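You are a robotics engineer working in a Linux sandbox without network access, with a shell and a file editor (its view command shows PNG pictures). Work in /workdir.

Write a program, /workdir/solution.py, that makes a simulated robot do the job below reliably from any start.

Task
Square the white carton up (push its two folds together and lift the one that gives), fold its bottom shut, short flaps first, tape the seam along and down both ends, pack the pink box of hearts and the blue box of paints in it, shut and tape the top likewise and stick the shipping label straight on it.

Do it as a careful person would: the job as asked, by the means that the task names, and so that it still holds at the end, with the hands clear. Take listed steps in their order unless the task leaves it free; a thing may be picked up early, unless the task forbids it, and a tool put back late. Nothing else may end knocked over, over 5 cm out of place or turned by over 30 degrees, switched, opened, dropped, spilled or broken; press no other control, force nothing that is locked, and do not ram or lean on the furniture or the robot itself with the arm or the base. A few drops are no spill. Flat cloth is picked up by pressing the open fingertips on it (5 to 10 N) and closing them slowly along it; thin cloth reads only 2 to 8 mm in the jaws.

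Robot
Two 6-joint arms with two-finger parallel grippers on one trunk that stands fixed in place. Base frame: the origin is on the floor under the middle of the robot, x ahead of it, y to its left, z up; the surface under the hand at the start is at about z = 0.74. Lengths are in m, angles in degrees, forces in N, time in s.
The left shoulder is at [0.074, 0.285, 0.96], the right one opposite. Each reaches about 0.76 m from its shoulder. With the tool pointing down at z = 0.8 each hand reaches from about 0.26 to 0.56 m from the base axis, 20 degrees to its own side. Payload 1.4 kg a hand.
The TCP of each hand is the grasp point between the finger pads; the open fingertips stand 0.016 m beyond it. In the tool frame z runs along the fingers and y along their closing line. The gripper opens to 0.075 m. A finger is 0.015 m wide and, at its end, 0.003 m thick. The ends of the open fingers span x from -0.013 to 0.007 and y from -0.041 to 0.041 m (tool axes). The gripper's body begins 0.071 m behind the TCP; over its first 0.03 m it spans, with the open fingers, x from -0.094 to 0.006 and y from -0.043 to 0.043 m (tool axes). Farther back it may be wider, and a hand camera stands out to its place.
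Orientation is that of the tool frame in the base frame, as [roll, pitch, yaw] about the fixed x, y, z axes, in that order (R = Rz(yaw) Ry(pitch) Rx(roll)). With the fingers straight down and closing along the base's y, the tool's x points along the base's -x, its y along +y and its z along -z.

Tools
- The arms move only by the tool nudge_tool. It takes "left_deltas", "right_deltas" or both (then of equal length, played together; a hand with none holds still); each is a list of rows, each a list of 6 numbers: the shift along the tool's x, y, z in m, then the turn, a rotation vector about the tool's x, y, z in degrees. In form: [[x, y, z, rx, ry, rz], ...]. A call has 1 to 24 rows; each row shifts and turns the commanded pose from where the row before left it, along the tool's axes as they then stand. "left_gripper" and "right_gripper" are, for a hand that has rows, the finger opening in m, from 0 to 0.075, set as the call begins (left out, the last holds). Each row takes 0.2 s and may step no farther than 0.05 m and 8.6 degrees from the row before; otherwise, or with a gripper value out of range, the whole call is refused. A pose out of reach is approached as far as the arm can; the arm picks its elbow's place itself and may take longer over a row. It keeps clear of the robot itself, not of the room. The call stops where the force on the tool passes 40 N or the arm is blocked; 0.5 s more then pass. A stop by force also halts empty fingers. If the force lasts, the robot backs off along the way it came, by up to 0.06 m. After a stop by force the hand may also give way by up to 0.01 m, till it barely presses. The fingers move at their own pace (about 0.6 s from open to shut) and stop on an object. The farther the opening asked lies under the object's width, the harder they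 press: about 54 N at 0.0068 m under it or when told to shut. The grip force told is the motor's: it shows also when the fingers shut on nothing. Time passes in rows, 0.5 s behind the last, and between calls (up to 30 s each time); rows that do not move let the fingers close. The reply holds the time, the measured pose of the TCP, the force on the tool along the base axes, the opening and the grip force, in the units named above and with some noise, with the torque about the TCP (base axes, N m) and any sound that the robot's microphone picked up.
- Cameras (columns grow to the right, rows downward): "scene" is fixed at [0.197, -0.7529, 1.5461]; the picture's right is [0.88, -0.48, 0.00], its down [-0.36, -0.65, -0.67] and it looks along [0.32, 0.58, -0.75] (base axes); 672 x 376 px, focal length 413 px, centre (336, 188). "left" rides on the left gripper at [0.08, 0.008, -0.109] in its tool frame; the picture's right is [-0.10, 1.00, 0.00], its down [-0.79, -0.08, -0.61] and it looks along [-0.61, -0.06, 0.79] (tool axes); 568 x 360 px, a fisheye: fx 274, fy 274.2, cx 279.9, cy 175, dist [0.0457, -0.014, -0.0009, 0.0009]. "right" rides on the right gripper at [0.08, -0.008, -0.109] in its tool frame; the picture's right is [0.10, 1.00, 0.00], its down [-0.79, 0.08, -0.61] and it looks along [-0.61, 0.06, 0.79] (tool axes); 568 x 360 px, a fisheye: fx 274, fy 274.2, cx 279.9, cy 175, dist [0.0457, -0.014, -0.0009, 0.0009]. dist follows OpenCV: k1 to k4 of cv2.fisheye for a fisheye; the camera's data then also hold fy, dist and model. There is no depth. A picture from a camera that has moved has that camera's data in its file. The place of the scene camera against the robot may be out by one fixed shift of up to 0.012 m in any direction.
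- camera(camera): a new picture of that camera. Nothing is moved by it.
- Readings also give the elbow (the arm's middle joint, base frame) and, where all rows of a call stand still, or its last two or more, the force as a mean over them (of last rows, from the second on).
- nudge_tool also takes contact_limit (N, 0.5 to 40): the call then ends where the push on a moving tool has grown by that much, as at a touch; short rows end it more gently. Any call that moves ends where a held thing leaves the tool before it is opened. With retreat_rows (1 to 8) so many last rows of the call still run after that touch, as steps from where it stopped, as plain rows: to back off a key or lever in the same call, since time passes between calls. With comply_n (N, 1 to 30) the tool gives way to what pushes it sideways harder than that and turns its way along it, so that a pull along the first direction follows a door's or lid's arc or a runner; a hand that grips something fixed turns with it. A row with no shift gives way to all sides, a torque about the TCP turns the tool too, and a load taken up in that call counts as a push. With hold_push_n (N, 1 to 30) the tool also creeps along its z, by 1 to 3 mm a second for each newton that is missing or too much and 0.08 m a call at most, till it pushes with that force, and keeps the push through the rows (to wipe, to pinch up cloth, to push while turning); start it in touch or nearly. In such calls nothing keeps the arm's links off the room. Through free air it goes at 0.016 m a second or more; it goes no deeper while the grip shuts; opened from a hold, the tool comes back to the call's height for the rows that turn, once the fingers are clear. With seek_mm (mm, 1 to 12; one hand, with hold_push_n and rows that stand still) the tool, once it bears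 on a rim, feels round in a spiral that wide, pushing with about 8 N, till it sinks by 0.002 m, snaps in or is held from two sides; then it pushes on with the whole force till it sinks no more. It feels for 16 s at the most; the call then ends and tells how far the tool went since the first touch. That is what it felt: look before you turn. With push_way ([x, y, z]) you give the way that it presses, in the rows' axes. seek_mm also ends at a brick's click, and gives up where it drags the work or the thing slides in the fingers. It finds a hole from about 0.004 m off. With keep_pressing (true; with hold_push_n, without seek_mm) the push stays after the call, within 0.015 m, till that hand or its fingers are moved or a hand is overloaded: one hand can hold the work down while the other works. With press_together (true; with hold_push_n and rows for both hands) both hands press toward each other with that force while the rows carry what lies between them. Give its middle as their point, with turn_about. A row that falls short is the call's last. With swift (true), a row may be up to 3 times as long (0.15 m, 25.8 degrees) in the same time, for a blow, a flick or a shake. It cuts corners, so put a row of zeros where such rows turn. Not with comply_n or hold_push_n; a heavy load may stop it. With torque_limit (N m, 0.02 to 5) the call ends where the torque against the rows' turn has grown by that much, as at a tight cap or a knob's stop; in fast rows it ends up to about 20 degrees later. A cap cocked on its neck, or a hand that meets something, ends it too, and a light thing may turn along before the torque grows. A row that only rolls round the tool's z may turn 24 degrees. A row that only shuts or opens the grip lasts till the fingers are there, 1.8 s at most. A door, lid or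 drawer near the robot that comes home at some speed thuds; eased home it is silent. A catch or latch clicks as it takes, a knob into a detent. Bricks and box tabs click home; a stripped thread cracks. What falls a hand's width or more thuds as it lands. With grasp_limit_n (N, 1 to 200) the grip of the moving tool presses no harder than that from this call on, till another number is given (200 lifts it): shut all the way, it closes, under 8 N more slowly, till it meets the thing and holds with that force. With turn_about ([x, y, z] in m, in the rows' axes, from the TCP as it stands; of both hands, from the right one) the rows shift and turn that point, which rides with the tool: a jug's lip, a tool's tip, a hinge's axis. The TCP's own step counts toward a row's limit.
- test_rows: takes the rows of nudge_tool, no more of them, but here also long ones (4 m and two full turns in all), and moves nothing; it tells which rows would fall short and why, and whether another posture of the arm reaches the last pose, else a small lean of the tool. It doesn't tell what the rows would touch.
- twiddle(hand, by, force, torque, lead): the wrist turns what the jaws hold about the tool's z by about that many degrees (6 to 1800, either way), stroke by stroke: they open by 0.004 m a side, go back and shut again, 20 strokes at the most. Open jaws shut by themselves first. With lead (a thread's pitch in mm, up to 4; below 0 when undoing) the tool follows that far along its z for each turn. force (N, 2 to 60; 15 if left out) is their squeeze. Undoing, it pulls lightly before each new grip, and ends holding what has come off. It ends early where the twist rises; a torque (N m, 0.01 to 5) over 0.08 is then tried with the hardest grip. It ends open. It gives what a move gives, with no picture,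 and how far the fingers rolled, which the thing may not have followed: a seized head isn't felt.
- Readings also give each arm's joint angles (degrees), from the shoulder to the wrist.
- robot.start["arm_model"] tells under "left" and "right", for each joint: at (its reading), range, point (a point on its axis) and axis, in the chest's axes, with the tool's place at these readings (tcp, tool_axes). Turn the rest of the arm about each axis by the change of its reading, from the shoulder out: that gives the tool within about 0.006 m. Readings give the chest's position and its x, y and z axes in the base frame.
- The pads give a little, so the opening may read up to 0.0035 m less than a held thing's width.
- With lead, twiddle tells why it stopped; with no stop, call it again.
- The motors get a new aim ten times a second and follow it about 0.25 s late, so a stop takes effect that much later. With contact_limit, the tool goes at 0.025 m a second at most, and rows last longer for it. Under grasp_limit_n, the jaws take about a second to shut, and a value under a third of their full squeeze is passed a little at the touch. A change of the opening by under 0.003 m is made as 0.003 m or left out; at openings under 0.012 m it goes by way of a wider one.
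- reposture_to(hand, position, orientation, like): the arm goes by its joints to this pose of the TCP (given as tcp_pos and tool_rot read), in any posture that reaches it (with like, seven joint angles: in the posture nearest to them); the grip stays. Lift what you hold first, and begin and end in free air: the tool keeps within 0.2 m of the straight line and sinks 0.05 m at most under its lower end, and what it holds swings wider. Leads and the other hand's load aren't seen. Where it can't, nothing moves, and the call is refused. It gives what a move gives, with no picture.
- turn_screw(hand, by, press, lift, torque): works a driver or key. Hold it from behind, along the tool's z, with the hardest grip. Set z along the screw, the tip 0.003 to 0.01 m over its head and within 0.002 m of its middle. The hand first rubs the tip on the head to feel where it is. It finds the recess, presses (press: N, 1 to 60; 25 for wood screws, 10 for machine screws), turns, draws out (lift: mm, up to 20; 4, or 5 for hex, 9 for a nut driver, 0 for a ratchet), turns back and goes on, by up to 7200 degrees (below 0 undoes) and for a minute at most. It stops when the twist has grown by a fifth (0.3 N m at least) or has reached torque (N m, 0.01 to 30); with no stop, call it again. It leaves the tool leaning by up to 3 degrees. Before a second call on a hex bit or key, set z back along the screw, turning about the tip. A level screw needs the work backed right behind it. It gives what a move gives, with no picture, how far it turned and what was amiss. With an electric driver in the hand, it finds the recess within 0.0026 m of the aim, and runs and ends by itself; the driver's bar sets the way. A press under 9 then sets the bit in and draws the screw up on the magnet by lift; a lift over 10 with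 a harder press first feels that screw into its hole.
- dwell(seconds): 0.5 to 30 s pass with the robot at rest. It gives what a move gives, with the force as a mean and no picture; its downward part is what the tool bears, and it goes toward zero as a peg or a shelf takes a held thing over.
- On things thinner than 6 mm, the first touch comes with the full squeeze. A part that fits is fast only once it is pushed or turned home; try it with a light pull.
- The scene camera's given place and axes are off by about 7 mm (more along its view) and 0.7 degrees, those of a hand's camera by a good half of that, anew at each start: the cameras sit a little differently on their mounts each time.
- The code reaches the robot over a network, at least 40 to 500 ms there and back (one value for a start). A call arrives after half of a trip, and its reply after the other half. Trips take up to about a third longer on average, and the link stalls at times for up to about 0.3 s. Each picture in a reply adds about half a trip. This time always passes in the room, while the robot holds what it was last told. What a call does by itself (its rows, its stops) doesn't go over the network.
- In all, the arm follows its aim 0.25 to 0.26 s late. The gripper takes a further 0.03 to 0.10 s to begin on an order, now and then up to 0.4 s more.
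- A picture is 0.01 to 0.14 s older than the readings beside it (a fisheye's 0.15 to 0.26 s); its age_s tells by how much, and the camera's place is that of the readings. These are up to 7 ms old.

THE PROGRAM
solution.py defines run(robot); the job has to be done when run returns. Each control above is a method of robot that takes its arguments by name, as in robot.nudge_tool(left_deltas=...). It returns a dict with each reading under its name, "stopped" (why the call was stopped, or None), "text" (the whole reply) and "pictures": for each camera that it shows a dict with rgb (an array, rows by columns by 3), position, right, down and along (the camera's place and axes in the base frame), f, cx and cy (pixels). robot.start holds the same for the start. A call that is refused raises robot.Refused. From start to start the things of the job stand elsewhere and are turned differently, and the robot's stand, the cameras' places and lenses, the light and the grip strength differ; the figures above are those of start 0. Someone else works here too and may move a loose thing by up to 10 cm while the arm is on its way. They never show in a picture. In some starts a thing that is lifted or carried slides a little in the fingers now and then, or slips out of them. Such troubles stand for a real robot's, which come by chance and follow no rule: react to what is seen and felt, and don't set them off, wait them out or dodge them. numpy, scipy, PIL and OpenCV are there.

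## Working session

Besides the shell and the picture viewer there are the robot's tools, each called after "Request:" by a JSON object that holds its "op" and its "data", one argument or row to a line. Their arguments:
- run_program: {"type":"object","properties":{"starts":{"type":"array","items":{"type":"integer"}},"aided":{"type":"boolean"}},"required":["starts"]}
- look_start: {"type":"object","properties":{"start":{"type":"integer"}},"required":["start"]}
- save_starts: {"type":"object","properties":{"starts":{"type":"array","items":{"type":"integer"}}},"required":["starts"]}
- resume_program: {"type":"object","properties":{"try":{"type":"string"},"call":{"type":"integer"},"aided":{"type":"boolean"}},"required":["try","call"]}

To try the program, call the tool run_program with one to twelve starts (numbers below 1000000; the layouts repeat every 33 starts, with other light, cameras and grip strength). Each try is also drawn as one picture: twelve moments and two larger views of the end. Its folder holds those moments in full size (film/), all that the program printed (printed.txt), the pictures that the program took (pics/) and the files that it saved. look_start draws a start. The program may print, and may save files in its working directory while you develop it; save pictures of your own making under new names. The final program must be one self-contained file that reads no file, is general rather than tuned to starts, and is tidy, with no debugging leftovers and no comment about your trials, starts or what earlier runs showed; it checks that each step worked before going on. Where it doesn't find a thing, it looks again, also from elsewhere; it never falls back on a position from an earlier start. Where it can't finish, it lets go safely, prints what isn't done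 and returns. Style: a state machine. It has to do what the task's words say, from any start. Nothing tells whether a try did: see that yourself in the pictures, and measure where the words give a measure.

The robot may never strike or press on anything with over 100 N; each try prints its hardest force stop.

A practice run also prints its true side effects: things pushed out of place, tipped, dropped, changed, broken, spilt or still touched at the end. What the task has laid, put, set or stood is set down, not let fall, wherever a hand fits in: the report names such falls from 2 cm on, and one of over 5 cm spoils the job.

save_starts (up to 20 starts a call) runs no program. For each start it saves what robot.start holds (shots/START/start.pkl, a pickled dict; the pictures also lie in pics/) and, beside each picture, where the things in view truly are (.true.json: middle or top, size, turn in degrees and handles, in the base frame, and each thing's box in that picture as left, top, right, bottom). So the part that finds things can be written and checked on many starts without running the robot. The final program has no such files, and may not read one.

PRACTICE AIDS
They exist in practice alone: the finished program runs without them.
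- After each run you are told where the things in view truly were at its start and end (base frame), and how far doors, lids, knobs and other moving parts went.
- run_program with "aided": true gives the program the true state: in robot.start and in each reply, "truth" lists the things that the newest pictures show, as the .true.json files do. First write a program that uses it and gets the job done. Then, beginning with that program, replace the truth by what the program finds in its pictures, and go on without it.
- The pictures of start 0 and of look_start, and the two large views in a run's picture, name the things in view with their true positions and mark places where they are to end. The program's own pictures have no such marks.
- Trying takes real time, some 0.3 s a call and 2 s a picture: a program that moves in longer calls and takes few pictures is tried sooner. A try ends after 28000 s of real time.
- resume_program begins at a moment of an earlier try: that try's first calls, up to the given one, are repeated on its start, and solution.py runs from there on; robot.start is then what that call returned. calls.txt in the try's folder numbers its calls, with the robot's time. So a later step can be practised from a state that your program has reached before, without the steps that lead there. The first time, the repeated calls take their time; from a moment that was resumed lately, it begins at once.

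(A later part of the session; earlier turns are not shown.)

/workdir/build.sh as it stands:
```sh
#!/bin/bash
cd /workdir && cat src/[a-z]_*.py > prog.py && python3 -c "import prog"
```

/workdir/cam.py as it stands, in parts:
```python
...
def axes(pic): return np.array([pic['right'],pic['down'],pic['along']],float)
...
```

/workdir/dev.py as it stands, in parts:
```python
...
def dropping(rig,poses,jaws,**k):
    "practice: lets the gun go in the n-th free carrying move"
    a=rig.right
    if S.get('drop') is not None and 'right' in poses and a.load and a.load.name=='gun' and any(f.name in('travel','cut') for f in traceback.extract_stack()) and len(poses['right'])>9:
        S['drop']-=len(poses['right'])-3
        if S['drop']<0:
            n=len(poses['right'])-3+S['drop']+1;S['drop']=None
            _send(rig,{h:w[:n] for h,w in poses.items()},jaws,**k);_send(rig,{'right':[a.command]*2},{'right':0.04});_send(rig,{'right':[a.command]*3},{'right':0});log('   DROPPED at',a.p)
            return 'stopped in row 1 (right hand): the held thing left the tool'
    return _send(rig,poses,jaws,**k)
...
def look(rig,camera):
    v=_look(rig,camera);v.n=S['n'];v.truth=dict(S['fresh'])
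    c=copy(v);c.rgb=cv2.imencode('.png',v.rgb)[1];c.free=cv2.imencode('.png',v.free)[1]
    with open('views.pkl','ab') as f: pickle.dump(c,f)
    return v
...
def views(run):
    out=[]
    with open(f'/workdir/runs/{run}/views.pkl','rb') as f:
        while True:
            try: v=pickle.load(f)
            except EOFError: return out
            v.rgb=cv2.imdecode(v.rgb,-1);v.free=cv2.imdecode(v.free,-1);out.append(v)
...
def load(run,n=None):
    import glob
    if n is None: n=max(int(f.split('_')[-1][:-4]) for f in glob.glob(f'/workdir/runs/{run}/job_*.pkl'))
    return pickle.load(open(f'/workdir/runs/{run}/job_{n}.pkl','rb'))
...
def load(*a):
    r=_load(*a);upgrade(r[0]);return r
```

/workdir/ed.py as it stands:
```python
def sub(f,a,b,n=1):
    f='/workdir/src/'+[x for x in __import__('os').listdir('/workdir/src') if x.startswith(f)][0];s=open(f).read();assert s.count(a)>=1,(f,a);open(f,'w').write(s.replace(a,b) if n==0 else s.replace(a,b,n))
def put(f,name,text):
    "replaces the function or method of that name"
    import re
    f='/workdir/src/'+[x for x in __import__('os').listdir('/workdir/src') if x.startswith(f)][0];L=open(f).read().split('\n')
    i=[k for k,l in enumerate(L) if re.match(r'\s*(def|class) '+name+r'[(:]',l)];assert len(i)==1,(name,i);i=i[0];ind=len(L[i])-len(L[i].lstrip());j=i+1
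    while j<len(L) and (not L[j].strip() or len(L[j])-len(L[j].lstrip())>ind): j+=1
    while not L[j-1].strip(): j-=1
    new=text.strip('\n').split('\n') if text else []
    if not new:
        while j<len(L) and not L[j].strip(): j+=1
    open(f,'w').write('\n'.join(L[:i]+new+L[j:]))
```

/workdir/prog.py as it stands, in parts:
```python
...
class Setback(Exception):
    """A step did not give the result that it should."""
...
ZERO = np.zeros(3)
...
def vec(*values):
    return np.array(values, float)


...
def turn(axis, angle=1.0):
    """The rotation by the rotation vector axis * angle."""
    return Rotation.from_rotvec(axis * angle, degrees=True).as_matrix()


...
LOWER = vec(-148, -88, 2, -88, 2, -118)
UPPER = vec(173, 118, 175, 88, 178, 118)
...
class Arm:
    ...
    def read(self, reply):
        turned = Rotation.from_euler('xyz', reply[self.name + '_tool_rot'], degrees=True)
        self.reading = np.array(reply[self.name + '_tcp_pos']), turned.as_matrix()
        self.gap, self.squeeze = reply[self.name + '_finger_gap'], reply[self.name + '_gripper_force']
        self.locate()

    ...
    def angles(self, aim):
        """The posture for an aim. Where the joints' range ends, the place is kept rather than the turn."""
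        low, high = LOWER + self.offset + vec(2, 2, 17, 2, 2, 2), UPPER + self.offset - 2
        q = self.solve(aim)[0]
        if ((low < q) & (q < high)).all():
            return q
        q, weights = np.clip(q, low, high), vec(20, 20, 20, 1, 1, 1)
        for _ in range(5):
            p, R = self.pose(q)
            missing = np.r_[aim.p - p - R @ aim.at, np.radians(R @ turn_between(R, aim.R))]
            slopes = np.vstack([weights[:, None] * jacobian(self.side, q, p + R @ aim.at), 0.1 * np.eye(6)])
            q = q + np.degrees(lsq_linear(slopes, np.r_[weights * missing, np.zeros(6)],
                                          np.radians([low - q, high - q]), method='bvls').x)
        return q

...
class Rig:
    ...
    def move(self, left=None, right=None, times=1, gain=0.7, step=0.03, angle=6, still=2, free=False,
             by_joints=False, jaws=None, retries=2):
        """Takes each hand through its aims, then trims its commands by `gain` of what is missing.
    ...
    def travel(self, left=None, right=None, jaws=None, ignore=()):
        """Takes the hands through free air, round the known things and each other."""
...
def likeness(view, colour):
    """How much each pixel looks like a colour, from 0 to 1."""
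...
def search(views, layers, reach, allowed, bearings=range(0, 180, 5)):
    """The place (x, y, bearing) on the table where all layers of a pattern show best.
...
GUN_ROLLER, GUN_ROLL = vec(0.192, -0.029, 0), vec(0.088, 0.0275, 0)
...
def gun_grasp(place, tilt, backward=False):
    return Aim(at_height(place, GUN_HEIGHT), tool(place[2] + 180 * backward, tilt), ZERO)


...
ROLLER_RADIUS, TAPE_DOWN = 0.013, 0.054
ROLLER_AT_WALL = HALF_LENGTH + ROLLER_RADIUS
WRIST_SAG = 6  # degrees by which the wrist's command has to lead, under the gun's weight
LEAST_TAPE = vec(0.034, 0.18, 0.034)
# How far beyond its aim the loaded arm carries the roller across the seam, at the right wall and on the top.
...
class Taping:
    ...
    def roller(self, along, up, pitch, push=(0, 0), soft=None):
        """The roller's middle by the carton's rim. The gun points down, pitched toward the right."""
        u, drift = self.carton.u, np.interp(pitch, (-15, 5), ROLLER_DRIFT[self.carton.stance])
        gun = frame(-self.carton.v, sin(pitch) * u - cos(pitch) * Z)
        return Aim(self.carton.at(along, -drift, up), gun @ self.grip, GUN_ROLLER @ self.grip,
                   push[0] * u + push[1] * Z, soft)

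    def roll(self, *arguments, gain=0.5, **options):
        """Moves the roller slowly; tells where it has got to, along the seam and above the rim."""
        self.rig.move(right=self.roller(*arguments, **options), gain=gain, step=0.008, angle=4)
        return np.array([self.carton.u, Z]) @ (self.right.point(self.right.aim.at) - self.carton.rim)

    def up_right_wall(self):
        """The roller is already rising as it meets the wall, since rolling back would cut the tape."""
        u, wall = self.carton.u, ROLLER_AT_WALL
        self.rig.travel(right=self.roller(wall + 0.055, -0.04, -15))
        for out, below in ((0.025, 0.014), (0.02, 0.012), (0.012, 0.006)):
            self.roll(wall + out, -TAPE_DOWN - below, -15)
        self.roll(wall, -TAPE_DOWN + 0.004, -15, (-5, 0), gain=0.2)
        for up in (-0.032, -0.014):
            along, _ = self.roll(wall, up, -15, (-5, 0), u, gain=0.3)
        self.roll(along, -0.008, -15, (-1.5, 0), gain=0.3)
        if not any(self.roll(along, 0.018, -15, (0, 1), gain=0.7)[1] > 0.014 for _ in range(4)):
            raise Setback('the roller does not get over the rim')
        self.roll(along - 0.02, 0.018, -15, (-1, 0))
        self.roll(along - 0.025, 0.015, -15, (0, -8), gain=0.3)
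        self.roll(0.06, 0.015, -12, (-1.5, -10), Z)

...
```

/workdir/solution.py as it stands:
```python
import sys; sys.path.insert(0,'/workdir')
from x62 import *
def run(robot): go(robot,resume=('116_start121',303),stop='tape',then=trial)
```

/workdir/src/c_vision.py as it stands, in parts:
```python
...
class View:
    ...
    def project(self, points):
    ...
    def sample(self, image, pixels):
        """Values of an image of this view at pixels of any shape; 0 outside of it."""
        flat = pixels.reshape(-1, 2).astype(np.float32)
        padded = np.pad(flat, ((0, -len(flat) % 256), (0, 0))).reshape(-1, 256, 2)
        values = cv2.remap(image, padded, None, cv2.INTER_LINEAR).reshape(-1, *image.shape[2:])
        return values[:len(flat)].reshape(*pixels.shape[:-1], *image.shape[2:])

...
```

```bash
cd /workdir && sed 's/BW=.*t90//; s/stopped in //; s/H\[[^]]*\]\[[^]]*\]//' runs/119_start121/log.txt | cut -c1-190
```

```text
== #303 0s tape
#305 630s  r e[-6 -2 -7] 2d F[3 1 -1] R3 g22 L55/10   >> ['row 9 (right hand): the arm was blocked; the commanded pose is now the measured one']
OPTION {}
#306 632s roll:2608 r e[-9 1 -12] 2d F[-1 0 2] R3 g22 L65/7   >> ['row 5 (right hand): the arm was blocked; the commanded pose is now the measured one']
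   force [ 0.6 -0.6 -2.7] lag [-7.  1. 65.]
#307 635s roll:2608 r e[1 0 4] 1d F[2 1 -2] R3 g22 L49/4   >> ['row 6 (right hand): the arm was blocked; the commanded pose is now the measured one']
   force [-0.7  0.4 -2.9] lag [-5.  1. 49.]
#308 637s roll:2608 r e[-1 0 -3] 1d F[0 0 1] R3 g22 L42/8   >> ['row 5 (right hand): the arm was blocked; the commanded pose is now the measured one']
   force [ 0.1  0.5 -2.6] lag [-7.  1. 41.]
OPTION {'contact_limit': 39}
#309 641s roll:2608 r e[6 0 10] 2d F[-2 0 0] R3 g22   >> ['row 4 (right hand): the arm was blocked; the commanded pose is now the measured one']
   force [-0.2  0.1 -2.7] lag [-9.  0. 38.]
#310 645s roll:2608 r e[-7 0 -9] 1d F[1 0 0] R3 g22 L62/6   >> ['row 6 (right hand): the arm was blocked; the commanded pose is now the measured one']
   force [-0.5  0.3 -2.8] lag [-7.  1. 62.]
#311 649s roll:2608 r e[4 -1 4] 1d F[0 0 0] R3 g22   >> ['row 6 (right hand): the arm was blocked; the commanded pose is now the measured one']
   force [ 1.   0.8 -2.7] lag [-6. -1. 33.]
OPTION {'torque_limit': 5}
#312 651s roll:2608 r e[-3 1 -3] 1d F[1 0 0] R3 g22 L44/7   >> ['row 3 (right hand): the arm was blocked; the commanded pose is now the measured one']
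   force [-0.5  0.1 -2.7] lag [-9.  0. 43.]
#313 653s roll:2608 r e[-5 0 -4] 0d F[2 1 -1] R3 g22 L57/6   >> ['row 6 (right hand): the arm was blocked; the commanded pose is now the measured one']
   force [ 0.1  0.9 -2.6] lag [-5. -1. 57.]
#314 656s roll:2608 r e[6 -1 5] 1d F[0 0 0] R2 g22   >> ['row 6 (right hand): the arm was blocked; the commanded pose is now the measured one']
   force [ 0.6  1.  -2. ] lag [-7.  1. 32.]
OPTION {'comply_n': 30}
#315 658s roll:2608 r e[-3 0 -2] 1d F[2 0 0] R2 g22 L44/7   >> ['row 3 (right hand): the arm was blocked; the commanded pose is now the measured one']
   force [-0.2  0.5 -2.2] lag [-8.  1. 43.]
#316 660s roll:2608 r e[-2 0 -3] 0d F[0 0 0] R3 g22 L57/5   >> ['row 6 (right hand): the arm was blocked; the commanded pose is now the measured one']
   force [-0.5 -0.7 -2.7] lag [-6.  1. 56.]
#317 663s roll:2608 r e[3 -1 4] 0d F[0 0 0] R2 g22   >> ['row 6 (right hand): the arm was blocked; the commanded pose is now the measured one']
   force [-0.5  0.2 -1.9] lag [-6.  1. 34.]
OPTION {}
#318 665s roll:2608 r e[-7 0 -7] 2d F[2 0 0] R3 g22 L52/9   >> ['row 4 (right hand): the arm was blocked; the commanded pose is now the measured one']
   force [-0.9  0.1 -3.2] lag [-9.  2. 52.]
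#319 667s roll:2608 r e[-3 1 -3] 0d F[0 0 0] R4 g22 L57/5   >> ['row 6 (right hand): the arm was blocked; the commanded pose is now the measured one']
   force [-0.1  0.3 -3.6] lag [-6.  1. 57.]
#320 670s roll:2608 r e[4 0 4] 0d F[-1 0 0] R3 g22   >> ['row 6 (right hand): the arm was blocked; the commanded pose is now the measured one']
   force [ 0.2  1.2 -2.6] lag [-7.  1. 34.]
```

```bash
cd /workdir && cat > /tmp/e.py <<'E'
import sys; sys.path.insert(0,'/workdir')
from ed import *
sub('b',"""        low, high = LOWER + self.offset + vec(2, 2, 17, 2, 2, 2), UPPER + self.offset - 2
""","""        low, high = LOWER + self.offset + vec(2, 2, 31 if self.load else 17, 2, 2, 2), UPPER + self.offset - 2
""")
sub('b','''"""The posture for an aim. Where the joints' range ends, the place is kept rather than the turn."""''',
'''"""The posture for an aim. Where the joints' range ends, the place is kept rather than the turn.

        A loaded arm keeps its elbow more bent, as it follows badly when nearly stretched.
        """''')
put('j','up_right_wall','''
    def has_slid(self):
        """Whether the gun has slid along its handle, by where the hand's camera sees the edge of the roll."""
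        view, slides = self.rig.look('right'), np.arange(-0.02, 0.042, 0.002)
        rays, tape = vec(*map(heading, range(150, 211, 10))), likeness(view, 'tape')

        def shown(radius):
            points = (GUN_ROLL + 0.025 * Z + radius * rays + slides[:, None, None] * X) @ self.grip
            return view.sample(tape, view.project(self.right.p + points @ self.right.R.T)).mean(1)

        edge = shown(0.047) - shown(0.055)
        return edge.max() < 0.3 or abs(slides[edge.argmax()]) > MOST_SLIDE

    def climb(self):
        """The roller is already rising as it meets the wall, since rolling back would cut the tape."""
        wall = ROLLER_AT_WALL
        for out, below in ((0.025, 0.014), (0.02, 0.012), (0.012, 0.006)):
            self.roll(wall + out, -TAPE_DOWN - below, -15)
        if self.has_slid():
            raise Setback('the gun has slid in the jaws')
        self.roll(wall, -TAPE_DOWN + 0.004, -15, (-5, 0), gain=0.2)
        for up in (-0.032, -0.014):
            along, _ = self.roll(wall, up, -15, (-5, 0), self.carton.u, gain=0.3)
        self.roll(along, -0.008, -15, (-1.5, 0), gain=0.3)
        if not any(self.roll(along, 0.018, -15, (0, 1), gain=0.7)[1] > 0.014 for _ in range(4)):
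            raise Setback('the roller does not get over the rim')
        self.roll(along - 0.02, 0.018, -15, (-1, 0))
        return along

    def climb_at_once(self):
        """The same in one call, for an arm whose command lapses after each, so that the gun sinks."""
        if self.has_slid():
            raise Setback('the gun has slid in the jaws')
        way = [(0.012, -0.064, 0)] * 2 + [(0, up, -5) for up in np.linspace(-0.052, -0.012, 5)] \\
            + [(0, -0.002, -1.5), (0, 0.028, 0), (0, 0.028, 0), (-0.022, 0.022, 0), (-0.022, 0.014, 0)]
        self.rig.move(right=[self.roller(ROLLER_AT_WALL + out, up, -15, (push, 0)) for out, up, push in way],
                      gain=0, step=0.025, still=0)
        return ROLLER_AT_WALL

    def up_right_wall(self):
        self.rig.travel(right=self.roller(ROLLER_AT_WALL + 0.055, -0.01, -15))
        along = self.climb_at_once() if self.rig.lapsed else self.climb()
        along, up = self.roll(along - 0.025, 0.015, -15, (0, -8), Z, gain=0.3)
        if self.has_slid():
            self.break_off(along, up)
            raise Setback('the gun has slid in the jaws')
        self.roll(0.06, 0.015, -12, (-1.5, -10), Z)

    def break_off(self, along, up):
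        """Ends a strip on the top: presses a little more of it on, then draws it back over the blade."""
        self.roll(along - 0.02, up, -15, (-1.5, -7), gain=0)
        self.rig.move(right=[self.roller(along + back, up + lift, -15) for back, lift in ((-0.02, 0.015), (0.06, 0.02))],
                      free=True, step=0.015)
''')
sub('j',"LEAST_TAPE = ","MOST_SLIDE = 0.012\nLEAST_TAPE = ")
E
python3 /tmp/e.py && ./build.sh && cat > t67.py <<'E'
import sys; sys.path.insert(0,'/workdir')
from dev import *
j=load('116_start104',248)[0];t=j.taping;a=j.rig.right
for v in views('117_start104'):
    R=v.axes@a.mount[1].T if hasattr(v,'axes') else None
    p=v.position-R@a.mount[0]
    slides=np.arange(-0.02,0.042,0.002);rays,tape=vec(*map(heading,range(150,211,10))),likeness(v,'tape')
    def shown(r):
        pts=(GUN_ROLL+0.025*Z+r*rays+slides[:,None,None]*X)@t.grip
        return v.sample(tape,v.project(p+pts@R.T)).mean(1)
    e=shown(0.047)-shown(0.055);print(v.n,slides[e.argmax()].round(3),e.round(1))
E
sed -n 8,60p src/c_vision.py; python3 t67.py
```

```text
class View:
    """A picture, its camera, and the spheres of the arms that may hide things in it."""

    def __init__(self, camera, picture, arms):
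        self.camera, self.rgb, self.arms = camera, np.ascontiguousarray(picture['rgb']), arms
        self.position, self.axes = vec(*picture['position']), camera_axes(picture)
        self.focal = vec(picture['f'], picture.get('fy', picture['f']))
        self.centre = vec(picture['cx'], picture['cy'])
        self.lens = np.r_[picture['dist'][::-1], 1] if picture.get('model') == 'fisheye' else None
        self.size = vec(*self.rgb.shape[1::-1])
        self.read = self.q = None
        self.free = self.free_pixels()

    def palest(self):
        colours = np.float32(cv2.GaussianBlur(self.rgb, (0, 0), 1.5)[self.free > 0][::7]) + 6
        colours = colours[colours.max(1) < 256]
        colours = colours[colours.min(1) >= np.percentile(colours.min(1), 93)]
        return np.median(colours / colours[:, 1:2], 0)

    def balance(self, gains):
        self.rgb = np.clip(self.rgb * gains, 0, 255).astype(np.uint8)

    def project(self, points):
        local = (points - self.position) @ self.axes
        if self.lens is None:
            return self.centre + self.focal * local[..., :2] / np.maximum(local[..., 2:], 1e-3)
        radius = np.maximum(norm(local[..., :2]), 1e-9)
        angle = np.minimum(np.arctan2(radius, local[..., 2]), 1.5)
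        scale = angle * np.polyval(self.lens, angle ** 2) / radius
        return self.centre + self.focal * local[..., :2] * scale[..., None]

    def local_rays(self, pixels):
        flat = (pixels - self.centre) / self.focal
        if self.lens is None:
            return unit(np.concatenate([flat, np.ones_like(flat[..., :1])], -1))
        radius = angle = norm(flat)[..., None]
        for _ in range(6):
            angle = radius / np.polyval(self.lens, angle ** 2)
        return np.concatenate([unit(flat) * np.sin(angle), np.cos(angle)], -1)

    def coarse_rays(self):
        return self.local_rays(np.stack(np.meshgrid(*(np.arange(1.5, side, 4) for side in self.size)), -1))

    def mask(self, coarse):
        return cv2.resize(coarse.astype(np.uint8), self.rgb.shape[1::-1], interpolation=cv2.INTER_NEAREST)

    def behind(self, faces, point=None):
        """This view without the pixels in which faces stand, or stand nearer than a point."""
        rays, view = self.coarse_rays() @ self.axes.T, copy(self)
        depths = meets(faces, self.position, rays.reshape(-1, 3)).reshape(rays.shape[:2])
        view.free = self.free & self.mask(np.isinf(depths) if point is None else depths > norm(point - self.position))
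        return view
252 -0.0 [ 0.   0.   0.   0.   0.   0.   0.   0.   0.1  0.3  0.3  0.3  0.1 -0.1 -0.1 -0.1 -0.1  0.   0.1 -0.  -0.2 -0.2 -0.4 -0.3 -0.2 -0.1  0.   0.   0.   0.   0. ]
254 -0.0 [ 0.   0.   0.   0.   0.   0.   0.   0.   0.1  0.2  0.3  0.3  0.3 -0.  -0.2 -0.1 -0.1 -0.1  0.  -0.1 -0.3 -0.3 -0.4 -0.4 -0.2 -0.1  0.   0.   0.   0.   0. ]
256 0.002 [ 0.   0.   0.   0.   0.   0.   0.   0.   0.1  0.2  0.3  0.3  0.2 -0.1 -0.1 -0.1 -0.1 -0.   0.1 -0.  -0.2 -0.2 -0.4 -0.4 -0.1 -0.1  0.   0.   0.   0.   0. ]
258 -0.0 [ 0.   0.   0.   0.   0.   0.   0.   0.   0.1  0.2  0.3  0.2  0.1 -0.1 -0.2 -0.2 -0.1 -0.1  0.1 -0.  -0.2 -0.2 -0.4 -0.3 -0.3 -0.1  0.   0.   0.   0.   0. ]
260 -0.0 [ 0.   0.   0.   0.   0.   0.   0.   0.   0.1  0.1  0.3  0.2  0.1 -0.1 -0.2 -0.2 -0.1 -0.1  0.1 -0.  -0.2 -0.2 -0.4 -0.2 -0.2 -0.1  0.   0.   0.   0.   0. ]
262 -0.0 [ 0.   0.   0.   0.   0.   0.   0.   0.   0.   0.1  0.2  0.1  0.1 -0.1 -0.2 -0.1 -0.1 -0.1  0.1 -0.  -0.2 -0.2 -0.4 -0.2 -0.2 -0.1  0.   0.   0.   0.   0. ]
264 -0.0 [ 0.   0.   0.   0.   0.   0.   0.   0.   0.   0.1  0.2  0.1  0.1  0.  -0.2 -0.2 -0.1 -0.1  0.1 -0.  -0.2 -0.2 -0.4 -0.2 -0.2 -0.1  0.   0.   0.   0.   0. ]
267 0.034 [ 0.   0.   0.   0.   0.   0.   0.   0.   0.   0.   0.   0.   0.   0.   0.   0.   0.   0.   0.   0.   0.   0.1  0.1  0.  -0.  -0.1  0.1  0.2  0.1  0.  -0. ]
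269 0.034 [ 0.   0.   0.   0.   0.   0.   0.   0.   0.   0.   0.   0.   0.   0.   0.   0.   0.   0.   0.   0.   0.   0.1  0.1  0.   0.  -0.   0.1  0.2  0.1  0.  -0. ]
271 0.032 [ 0.   0.   0.   0.   0.   0.   0.   0.   0.   0.   0.   0.   0.   0.   0.   0.   0.   0.   0.   0.   0.   0.1  0.1  0.  -0.  -0.   0.1  0.1  0.  -0.  -0.1]
```

```bash
cd /workdir && cat > /tmp/e.py <<'E'
import sys; sys.path.insert(0,'/workdir')
from ed import *
put('j','has_slid','''
    def has_slid(self):
        """Whether the gun has slid along its handle, by where the hand's camera sees the edge of the red hub."""
        view, rays = self.rig.look('right'), vec(*map(heading, range(160, 201, 5)))
        points = (GUN_ROLL + 0.025 * Z + (0.037 + vec(-MOST_SLIDE, MOST_SLIDE))[:, None, None] * rays) @ self.grip
        pixels = view.project(self.right.p + points @ self.right.R.T)
        inside, outside = view.sample(likeness(view, 'red'), pixels).mean(1)
        return inside - outside < 0.4
''')
E
python3 /tmp/e.py && ./build.sh && cat > t67.py <<'E'
import sys; sys.path.insert(0,'/workdir')
from dev import *
j=load('116_start104',248)[0];t=j.taping;a=j.rig.right
for v in views('117_start104'):
    R=v.axes@a.mount[1].T
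    p=v.position-R@a.mount[0]
    rays=vec(*map(heading,range(160,201,5)));red=likeness(v,'red')
    def px(r,grip=t.grip):
        return v.project(p+((GUN_ROLL+0.025*Z+r*rays)@grip)@R.T)
    print(v.n,vec(*[v.sample(red,px(r)).mean() for r in np.arange(0.017,0.06,0.004)]).round(1))
for s in (-12,0,7,18): print(s,px(0.025,gun_grasp(ZERO,s,True).R)[::4].round(0).tolist())
print([ (d[5:],load(d[5:])[0].rig.right.mount[0].round(3).tolist()) for d in __import__('glob').glob('runs/116_*')])
E
python3 t67.py; sed -n 60,85p src/c_vision.py
```

```text
252 [1.  1.  1.  1.  0.  0.  0.  0.  0.  0.  0.1]
254 [1.  1.  1.  1.  0.  0.  0.  0.  0.  0.  0.1]
256 [1.  1.  1.  1.  0.  0.  0.  0.  0.  0.  0.1]
258 [1.  1.  1.  1.  0.  0.  0.  0.  0.  0.  0.1]
260 [1.  1.  1.  1.  0.  0.  0.  0.  0.  0.  0.1]
262 [1.  1.  1.  1.  0.  0.  0.  0.  0.  0.  0.1]
264 [1.  1.  1.  1.  0.  0.  0.  0.  0.  0.  0.1]
267 [0. 0. 0. 0. 0. 0. 0. 0. 0. 0. 0.]
269 [0. 0. 0. 0. 0. 0. 0. 0. 0. 0. 0.]
271 [0. 0. 0. 0. 0. 0. 0. 0. 0. 0. 0.]
-12 [[188.0, 15.0], [212.0, 19.0], [237.0, 16.0]]
0 [[174.0, 32.0], [201.0, 37.0], [229.0, 33.0]]
7 [[165.0, 49.0], [194.0, 54.0], [224.0, 49.0]]
18 [[152.0, 86.0], [184.0, 91.0], [215.0, 88.0]]
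[('116_start127', [0.081, -0.002, -0.112]), ('116_start100', [0.074, -0.007, -0.105]), ('116_start121', [0.081, -0.003, -0.109]), ('116_start103', [0.077, -0.006, -0.1]), ('116_start104', [0.078, -0.005, -0.109]), ('116_start101', [0.081, -0.006, -0.108]), ('116_start105', [0.084, -0.012, -0.111]), ('116_start120', [0.085, -0.008, -0.12]), ('116_start102', [0.085, -0.004, -0.118]), ('116_start99', [0.086, -0.009, -0.118]), ('116_start119', [0.079, -0.005, -0.109]), ('116_start106', [0.075, -0.007, -0.103])]
        return view

    def free_pixels(self):
        """A mask of the pixels that show neither the arms nor the rim of the lens."""
        rays = self.coarse_rays()
        middles = (self.arms[:, :3] - self.position) @ self.axes
        apart = norm(middles) > 0.045
        middles, radii = middles[apart], self.arms[apart, 3] + 0.002 + 0.006 * (norm(middles[apart]) > 0.25)
        along = rays @ middles.T
        hidden = ((along > 0) & (norm(middles) ** 2 - along ** 2 < radii ** 2)).any(-1)
        if self.lens is not None:
            hidden |= rays[..., 2] < cos(60)
        return self.mask(~hidden)

    def sample(self, image, pixels):
        """Values of an image of this view at pixels of any shape; 0 outside of it."""
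        flat = pixels.reshape(-1, 2).astype(np.float32)
        padded = np.pad(flat, ((0, -len(flat) % 256), (0, 0))).reshape(-1, 256, 2)
        values = cv2.remap(image, padded, None, cv2.INTER_LINEAR).reshape(-1, *image.shape[2:])
        return values[:len(flat)].reshape(*pixels.shape[:-1], *image.shape[2:])

    def shows(self, points):
        return self.sample(self.free, self.project(points)) > 0


def table_grid(z, step):
```

```bash
cd /workdir && cat > t68.py <<'E'
import re,glob
out=[]
for f in sorted(glob.glob('runs/1[01][0-9]_*/log.txt')):
    L=open(f).read().split('\n')
    for i,l in enumerate(L):
        if 'lay/along_seam' in l and 'up_right_wall/roll' in L[i-1]:
            z=[int(re.search(r' r e\[(-?\d+) (-?\d+) (-?\d+)',x).group(3)) for x in L[i-2:i]]
            out.append((z[1],z[0],f.split('/')[1]))
out.sort();print(len(out));print([(b,a) for a,b,_ in out]);print(out[-8:])
E
python3 t68.py
```

```text
Traceback (most recent call last):
  File "/workdir/t68.py", line 7, in <module>
    z=[int(re.search(r' r e\[(-?\d+) (-?\d+) (-?\d+)',x).group(3)) for x in L[i-2:i]]
           ^^^^^^^^^^^^^^^^^^^^^^^^^^^^^^^^^^^^^^^^^^^^^^^^^^^
AttributeError: 'NoneType' object has no attribute 'group'
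```

```bash
cd /workdir && sed -i "s/and 'up_right_wall\/roll' in L\[i-1\]:/and all('up_right_wall\/roll' in x for x in L[i-2:i]):/" t68.py && python3 t68.py
```

```text
Traceback (most recent call last):
  File "/workdir/t68.py", line 7, in <module>
    z=[int(re.search(r' r e\[(-?\d+) (-?\d+) (-?\d+)',x).group(3)) for x in L[i-2:i]]
           ^^^^^^^^^^^^^^^^^^^^^^^^^^^^^^^^^^^^^^^^^^^^^^^^^^^
AttributeError: 'NoneType' object has no attribute 'group'
```

```bash
cd /workdir && sed -i "s/all('up_right_wall\/roll' in x for/all('up_right_wall\/roll' in x and ' r e[' in x for/" t68.py && python3 t68.py
```

```text
109
[(-8, -7), (-8, -7), (-8, -6), (-7, -6), (-7, -6), (-6, -6), (-6, -6), (-5, -6), (-5, -6), (-5, -6), (-5, -6), (-7, -5), (-7, -5), (-6, -5), (-6, -5), (-6, -5), (-6, -5), (-6, -5), (-5, -5), (-5, -5), (-5, -5), (-5, -5), (-5, -5), (-5, -5), (-4, -5), (-4, -5), (-4, -5), (-3, -5), (-6, -4), (-6, -4), (-6, -4), (-5, -4), (-5, -4), (-5, -4), (-5, -4), (-5, -4), (-5, -4), (-5, -4), (-4, -4), (-4, -4), (-4, -4), (-4, -4), (-4, -4), (-4, -4), (-4, -4), (-4, -4), (-4, -4), (-4, -4), (-4, -4), (-3, -4), (-5, -3), (-5, -3), (-4, -3), (-4, -3), (-4, -3), (-4, -3), (-4, -3), (-4, -3), (-4, -3), (-4, -3), (-4, -3), (-4, -3), (-4, -3), (-4, -3), (-4, -3), (-3, -3), (-3, -3), (-3, -3), (-3, -3), (-3, -3), (-3, -3), (-4, -2), (-4, -2), (-4, -2), (-4, -2), (-4, -2), (-4, -2), (-3, -2), (-3, -2), (-3, -2), (-3, -2), (-3, -2), (-3, -2), (-2, -2), (-2, -2), (-3, -1), (-2, -1), (-2, -1), (-2, -1), (-2, -1), (-2, -1), (-2, -1), (-2, -1), (-2, -1), (-1, -1), (-1, -1), (-2, 0), (-2, 0), (-1, 0), (-1, 0), (-1, 0), (-1, 0), (-1, 1), (1, 1), (0, 2), (0, 2), (0, 2), (1, 2), (29, 31)]
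[(0, -1, '111_start86'), (1, -1, '106_start74'), (1, 1, '101_start49'), (2, 0, '106_start69'), (2, 0, '106_start73'), (2, 0, '116_start119'), (2, 1, '106_start69'), (31, 29, '116_start104')]
```

```bash
cd /workdir; ls; wc -l src/*; cat src/z_job.py
```

```text
__pycache__
a1.txt
a2.txt
body.py
build.sh
cam.py
ctl.py
dev.py
dry.py
dryrun.py
e1.py
e2.py
e3.py
e4.py
ed.py
exp.py
fitbox.py
found.pkl
fr.pkl
freeba.py
gc
geo.py
keep
kin.py
lay.py
lg
lib.py
lint.py
lp
lt
mem.txt
mkposes.py
mkposes2.py
mont.py
offl.py
ov.py
pics
plan.py
poses.pkl
pr
prog.py
pv.py
reach.py
rs
runs
shots
show.py
sm
solution.py
src
start0
steps.py
t1.py
t10.py
t11.py
t12.py
t13.py
t14.py
t15.py
t16.py
t17.py
t18.py
t19.py
t2.py
t20.py
t21.py
t22.py
t23.py
t24.py
t25.py
t26.py
t27.py
t28.py
t29.py
t3.py
t30.py
t31.py
t32.py
t33.py
t34.py
t35.py
t36.py
t37.py
t38.py
t39.py
t4.py
t40.py
t41.py
t42.py
t43.py
t44.py
t45.py
t46.py
t47.py
t48.py
t49.py
t5.py
t50.py
t51.py
t52.py
t53.py
t54.py
t55.py
t56.py
t57.py
t58.py
t59.py
t6.py
t60.py
t61.py
t62.py
t63.py
t64.py
t65.py
t66.py
t67.py
t68.py
t7.py
t8.py
t9.py
v
x1.py
x2.py
x3.py
x60.py
x61.py
x62.py
   245 src/a_geometry.py
   503 src/b_arms.py
   213 src/c_vision.py
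   181 src/d_fitting.py
   221 src/e_things.py
   114 src/f_carton.py
   263 src/g_scene.py
   381 src/h_carrying.py
   286 src/i_opening.py
   299 src/j_closing.py
   141 src/k_label.py
   292 src/z_job.py
  3139 total


# ---------------------------------------------------------------- the job

STEPS = ['carton squared up', 'bottom taped', 'boxes packed', 'top taped', 'label stuck on', 'gun put back']
MOST_TRIES, MOST_VISITS = 5, 24
CLASPABLE = 0.068  # the widest slot between the long flaps that the open jaws can straddle


class Job:
    """The state machine. Each state is a method that does a step, checks it and names the next state."""

    def __init__(self, robot):
        self.rig = Rig(robot)
        self.left, self.right = self.rig.left, self.rig.right
        self.scene = Scene(self.rig)
        self.boxes, self.gun = Boxes(self.scene, 'left'), Gun(self.scene, 'right')
        self.handling, self.folding = Handling(self.scene), Folding(self.scene)
        self.labelling, self.taping = Labelling(self.scene), None
        self.done, self.abandoned = set(), False
        self.strips, self.visits, self.failures = Counter(), Counter(), Counter()

    def survey(self):
        self.scene.survey()
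        return 'clear_work_place'

    def clear_work_place(self):
        awkward = [name for name in BOXES if self.boxes.is_in_the_way(name) or not self.boxes.lies_handy(name)]
        if not awkward:
            return 'place_sheet'
        self.boxes.shift(max(awkward, key=lambda name: self.scene.places[name][1]))
        return 'clear_work_place'

    def place_sheet(self):
        if self.handling.sheet_lies_well():
            return 'open_sheet'
        self.handling.slide_sheet(self.scene.sheet_goal())
        return 'place_sheet'

    def open_sheet(self):
        self.look_at_tube(self.handling.lift_fold())
        return 'square_up'

    def look_at_tube(self, expected):
        return self.scene.measure([expected], (0.008, 0.012, 3, 10, 0.1, 0.1, 0.1, 0.1), [self.right])

    def square_up(self):
        corner = self.scene.carton.state[3]
        if corner < 10:
            self.scene.flatten()
            return 'place_sheet'
        if 76 < corner < 104:
            self.done.add('carton squared up')
            return 'stand_up'
        self.look_at_tube(self.handling.over_bend(self.scene.carton))
        return 'square_up'

    def look_at_carton(self, expected, flap_doubt=4, views=None):
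        return self.scene.measure([expected], (0.012, 0.012, 5, 8, *[flap_doubt] * 4), [self.left, self.right], views)

    def look_from_above(self, expected):
        self.folding.hover(expected)
        return self.look_at_carton(expected)

    def stand_up(self):
        goal = self.handling.turning_place()
        if not self.lies_within(goal, 0.045, 12):
            self.look_at_tube(self.handling.shift(self.scene.carton, goal))
            return 'square_up'
        self.look_from_above(self.handling.stand_up(self.scene.carton))
        return 'close_carton'

    def lies_within(self, goal, distance, angle):
        off = self.scene.carton.state[:3] - goal
        return np.abs(off[:2]).max() < distance and abs(off[2]) < angle

    def close_carton(self):
        """Picks the next step at the upper end, by how its flaps stand."""
        carton = self.scene.carton
        goal = self.handling.closing_place(carton.stance)
        if carton.flaps[2:].min() >= 36:
            self.taping = Taping.planned(self.scene)
            ready = self.lies_within(goal, 0.008, 2.5) or self.taping.leeway() > 1.4 and self.lies_within(goal, 0.03, 8)
            return 'take_gun' if ready else 'place_carton'
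        if not self.lies_within(goal, 0.018, 6):
            return 'place_carton'
        if carton.flaps[2:].min() >= 14:
            one_down = carton.flaps[2:].max() > 42 and np.ptp(carton.slot) < CLASPABLE
            return 'clasp_long_flaps' if one_down else 'press_long_flaps'
        return 'fold_long_flaps' if carton.flaps[:2].min() > 40 else 'fold_short_flaps'

    def place_carton(self):
        carton = self.scene.carton
        self.look_from_above(self.handling.shift(carton, self.handling.closing_place(carton.stance)))
        return 'close_carton'

    def fold_short_flaps(self):
        self.folding.short_flaps(self.scene.carton)
        if self.look_at_carton(self.scene.carton.folded(SHORT_IN), 10).flaps[:2].min() < 40:
            raise Setback('a short flap has not stayed folded')
        return 'close_carton'

    def fold_long_flaps(self):
        expected = self.folding.long_flaps(self.scene.carton)
        if self.look_at_carton(expected, 8).flaps[2:].min() < 14:
            raise Setback('a long flap has not stayed folded')
        return 'close_carton'

    def press_long_flaps(self):
        self.folding.press_long_flaps(self.scene.carton)
        if self.look_at_carton(self.scene.carton.folded(ALL_IN), 10).flaps[2:].max() < 36:
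            raise Setback('the long flaps have not stayed down')
        return 'close_carton'

    def clasp_long_flaps(self):
        self.folding.clasp(self.scene.carton)
        self.folding.unclasp()
        if self.look_at_carton(self.scene.carton.folded(ALL_IN), 6).flaps[2:].min() < 36:
            raise Setback('a long flap has not stayed down')
        return 'close_carton'

    def take_gun(self):
        if not self.gun.lies_handy():
            self.gun.turn_round()
            return 'take_gun'
        self.folding.clasp(self.scene.carton)
        self.gun.take(self.taping.slant)
        return 'tape'

    def fetch_gun(self):
        """Lays the gun flat and handy again after a fall."""
        if self.gun.lies_flat():
            with suppress(OutOfReach):
                self.gun.turn_round()
                return 'recover'
        Retrieval(self.scene).carry_out()
        return 'recover'

    def tape(self):
        self.taping.lay()
        self.gun.put_down()
        return 'check_tape'

    def check_tape(self):
        views = self.scene.views_of_ends([])
        carton = self.look_at_carton(self.scene.carton.folded(SHUT), 2, views)
        end = 'bottom' if carton.stance == 'bottom up' else 'top'
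        lengths = tape_lengths(carton, views)
        if (lengths < LEAST_TAPE).any():
            lengths = tape_lengths(carton, self.scene.views_of_ends(views))
        print(f'Tape at the {end}, on the right wall, the seam and the left wall:', lengths.round(3), 'm')
        self.strips[end] += 1
        if (lengths < LEAST_TAPE).any():
            return 'give_up' if self.strips[end] == MOST_TRIES else 'close_carton'
        self.done.add(f'{end} taped')
        return 'turn_over' if end == 'bottom' else 'peel_label'

    def turn_over(self):
        goal = self.handling.turning_place()
        if not self.lies_within(goal, 0.022, 6):
            self.look_at_carton(self.handling.shift(self.scene.carton, goal))
            return 'turn_over'
        self.look_from_above(self.handling.turn_over(self.scene.carton))
        return 'pack'

    def pack(self):
        if len(self.scene.packed) == len(PACKING_ORDER):
            self.done.add('boxes packed')
            self.look_from_above(self.scene.carton)
            return 'close_carton'
        name = PACKING_ORDER[len(self.scene.packed)]
        if not self.boxes.lies_handy(name):
            self.boxes.shift(name)
            return 'pack'
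        self.boxes.pack(name)
        if not self.scene.in_carton(name, self.left):
            raise Setback(f'the {name} is not in the carton')
        return 'pack'

    def peel_label(self):
        place = self.labelling.better_place()
        if place:
            self.look_at_carton(self.handling.shift(self.scene.carton, vec(*place)), 2)
            return 'peel_label'
        self.labelling.peel()
        if self.labelling.on_feeder():
            self.left.load = None
            raise Setback('the label has stayed on its feeder')
        return 'lay_label'

    def lay_label(self):
        self.labelling.lay()
        return 'smooth_label'

    def smooth_label(self):
        self.labelling.smooth()
        return 'check_label'

    def check_label(self):
        found = self.labelling.on_carton()
        if found is None:
            self.labelling.laid = False
            return 'peel_label' if self.labelling.on_feeder() else 'give_up'
        print('The label is turned by {} degrees and lies {:.3f} m from its goal.'.format(*found))
        if abs(found[0]) > STRAIGHT:
            return 'give_up'
        self.done.add('label stuck on')
        return 'put_gun_back'

    def put_gun_back(self):
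        if not self.gun.lies_flat():
            return 'fetch_gun'
        if not self.gun.is_home():
            self.gun.put_back()
            return 'put_gun_back'
        self.done.add('gun put back')
        return 'finish'

    def finish(self):
        self.rig.draw_back()
        self.rig.travel(rest('left'), rest('right'), jaws=dict.fromkeys(SIDES, OPEN))
        return None

    def give_up(self):
        """Leaves the carton as it is and tidies up; if that is what fails, only lets go."""
        tidying, self.abandoned = self.abandoned or 'label stuck on' in self.done, True
        return 'let_go' if tidying or not self.scene.surveyed else 'recover'

    def let_go(self):
        for action in (self.rig.draw_back, self.boxes.put_down, self.gun.put_down, self.finish):
            with suppress(*TROUBLES):
                action()

    def recover(self):
        """Takes the hands clear, sets down what they hold, and looks how things stand now."""
        self.rig.draw_back()
        if self.right.load:
            self.rig.travel(left=aside('left'))
        for carrier in (self.boxes, self.gun):
            carrier.put_down()
        if not self.scene.surveyed:
            return 'survey'
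        self.rig.travel(rest('left'), rest('right'))
        self.scene.take_stock()
        return self.next_step()

    def next_step(self):
        carton, done = self.scene.carton, self.done
        gun_can_wait = 'top taped' in done and 'label stuck on' not in done and self.failures['fetch_gun'] > 1
        if not (gun_can_wait or self.gun.lies_flat() and (self.gun.is_home() or self.gun.lies_handy())):
            return 'fetch_gun'
        if self.abandoned or 'label stuck on' in done:
            return 'put_gun_back'
        if carton is None:
            return 'clear_work_place'
        if carton.stance == 'lying':
            return 'square_up'
        if carton.stance == 'bottom up' and 'bottom taped' in done:
            return 'turn_over'
        if carton.stance == 'upright' and 'boxes packed' not in done:
            return 'pack'
        if 'top taped' in done:
            return 'lay_label' if self.left.load else 'smooth_label' if self.labelling.laid else 'peel_label'
        return 'check_tape' if carton.flaps[2:].min() > 75 else 'close_carton'

    def enter(self, state):
        return getattr(self, state)()

    def work(self, state='survey'):
        visits, failures = self.visits, self.failures
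        while state:
            visits[state] += 1
            if visits[state] > MOST_VISITS or failures[state] >= MOST_TRIES:
                visits.clear()
                failures.clear()
                state = 'give_up'
            try:
                following = self.enter(state)
                failures[state] = 0
            except TROUBLES as trouble:
                print(f'{state}: {trouble}')
                if isinstance(trouble, Slipped) and trouble.name in GRIPS:
                    self.scene.places[trouble.name] = trouble.point * LEVEL
                failures[state] += 1
                following = 'recover'
            state = following
        missing = [step for step in STEPS if step not in self.done]
        print('Not done: ' + ', '.join(missing) if missing else 'The job is done.')


def run(robot):
    Job(robot).work()
```

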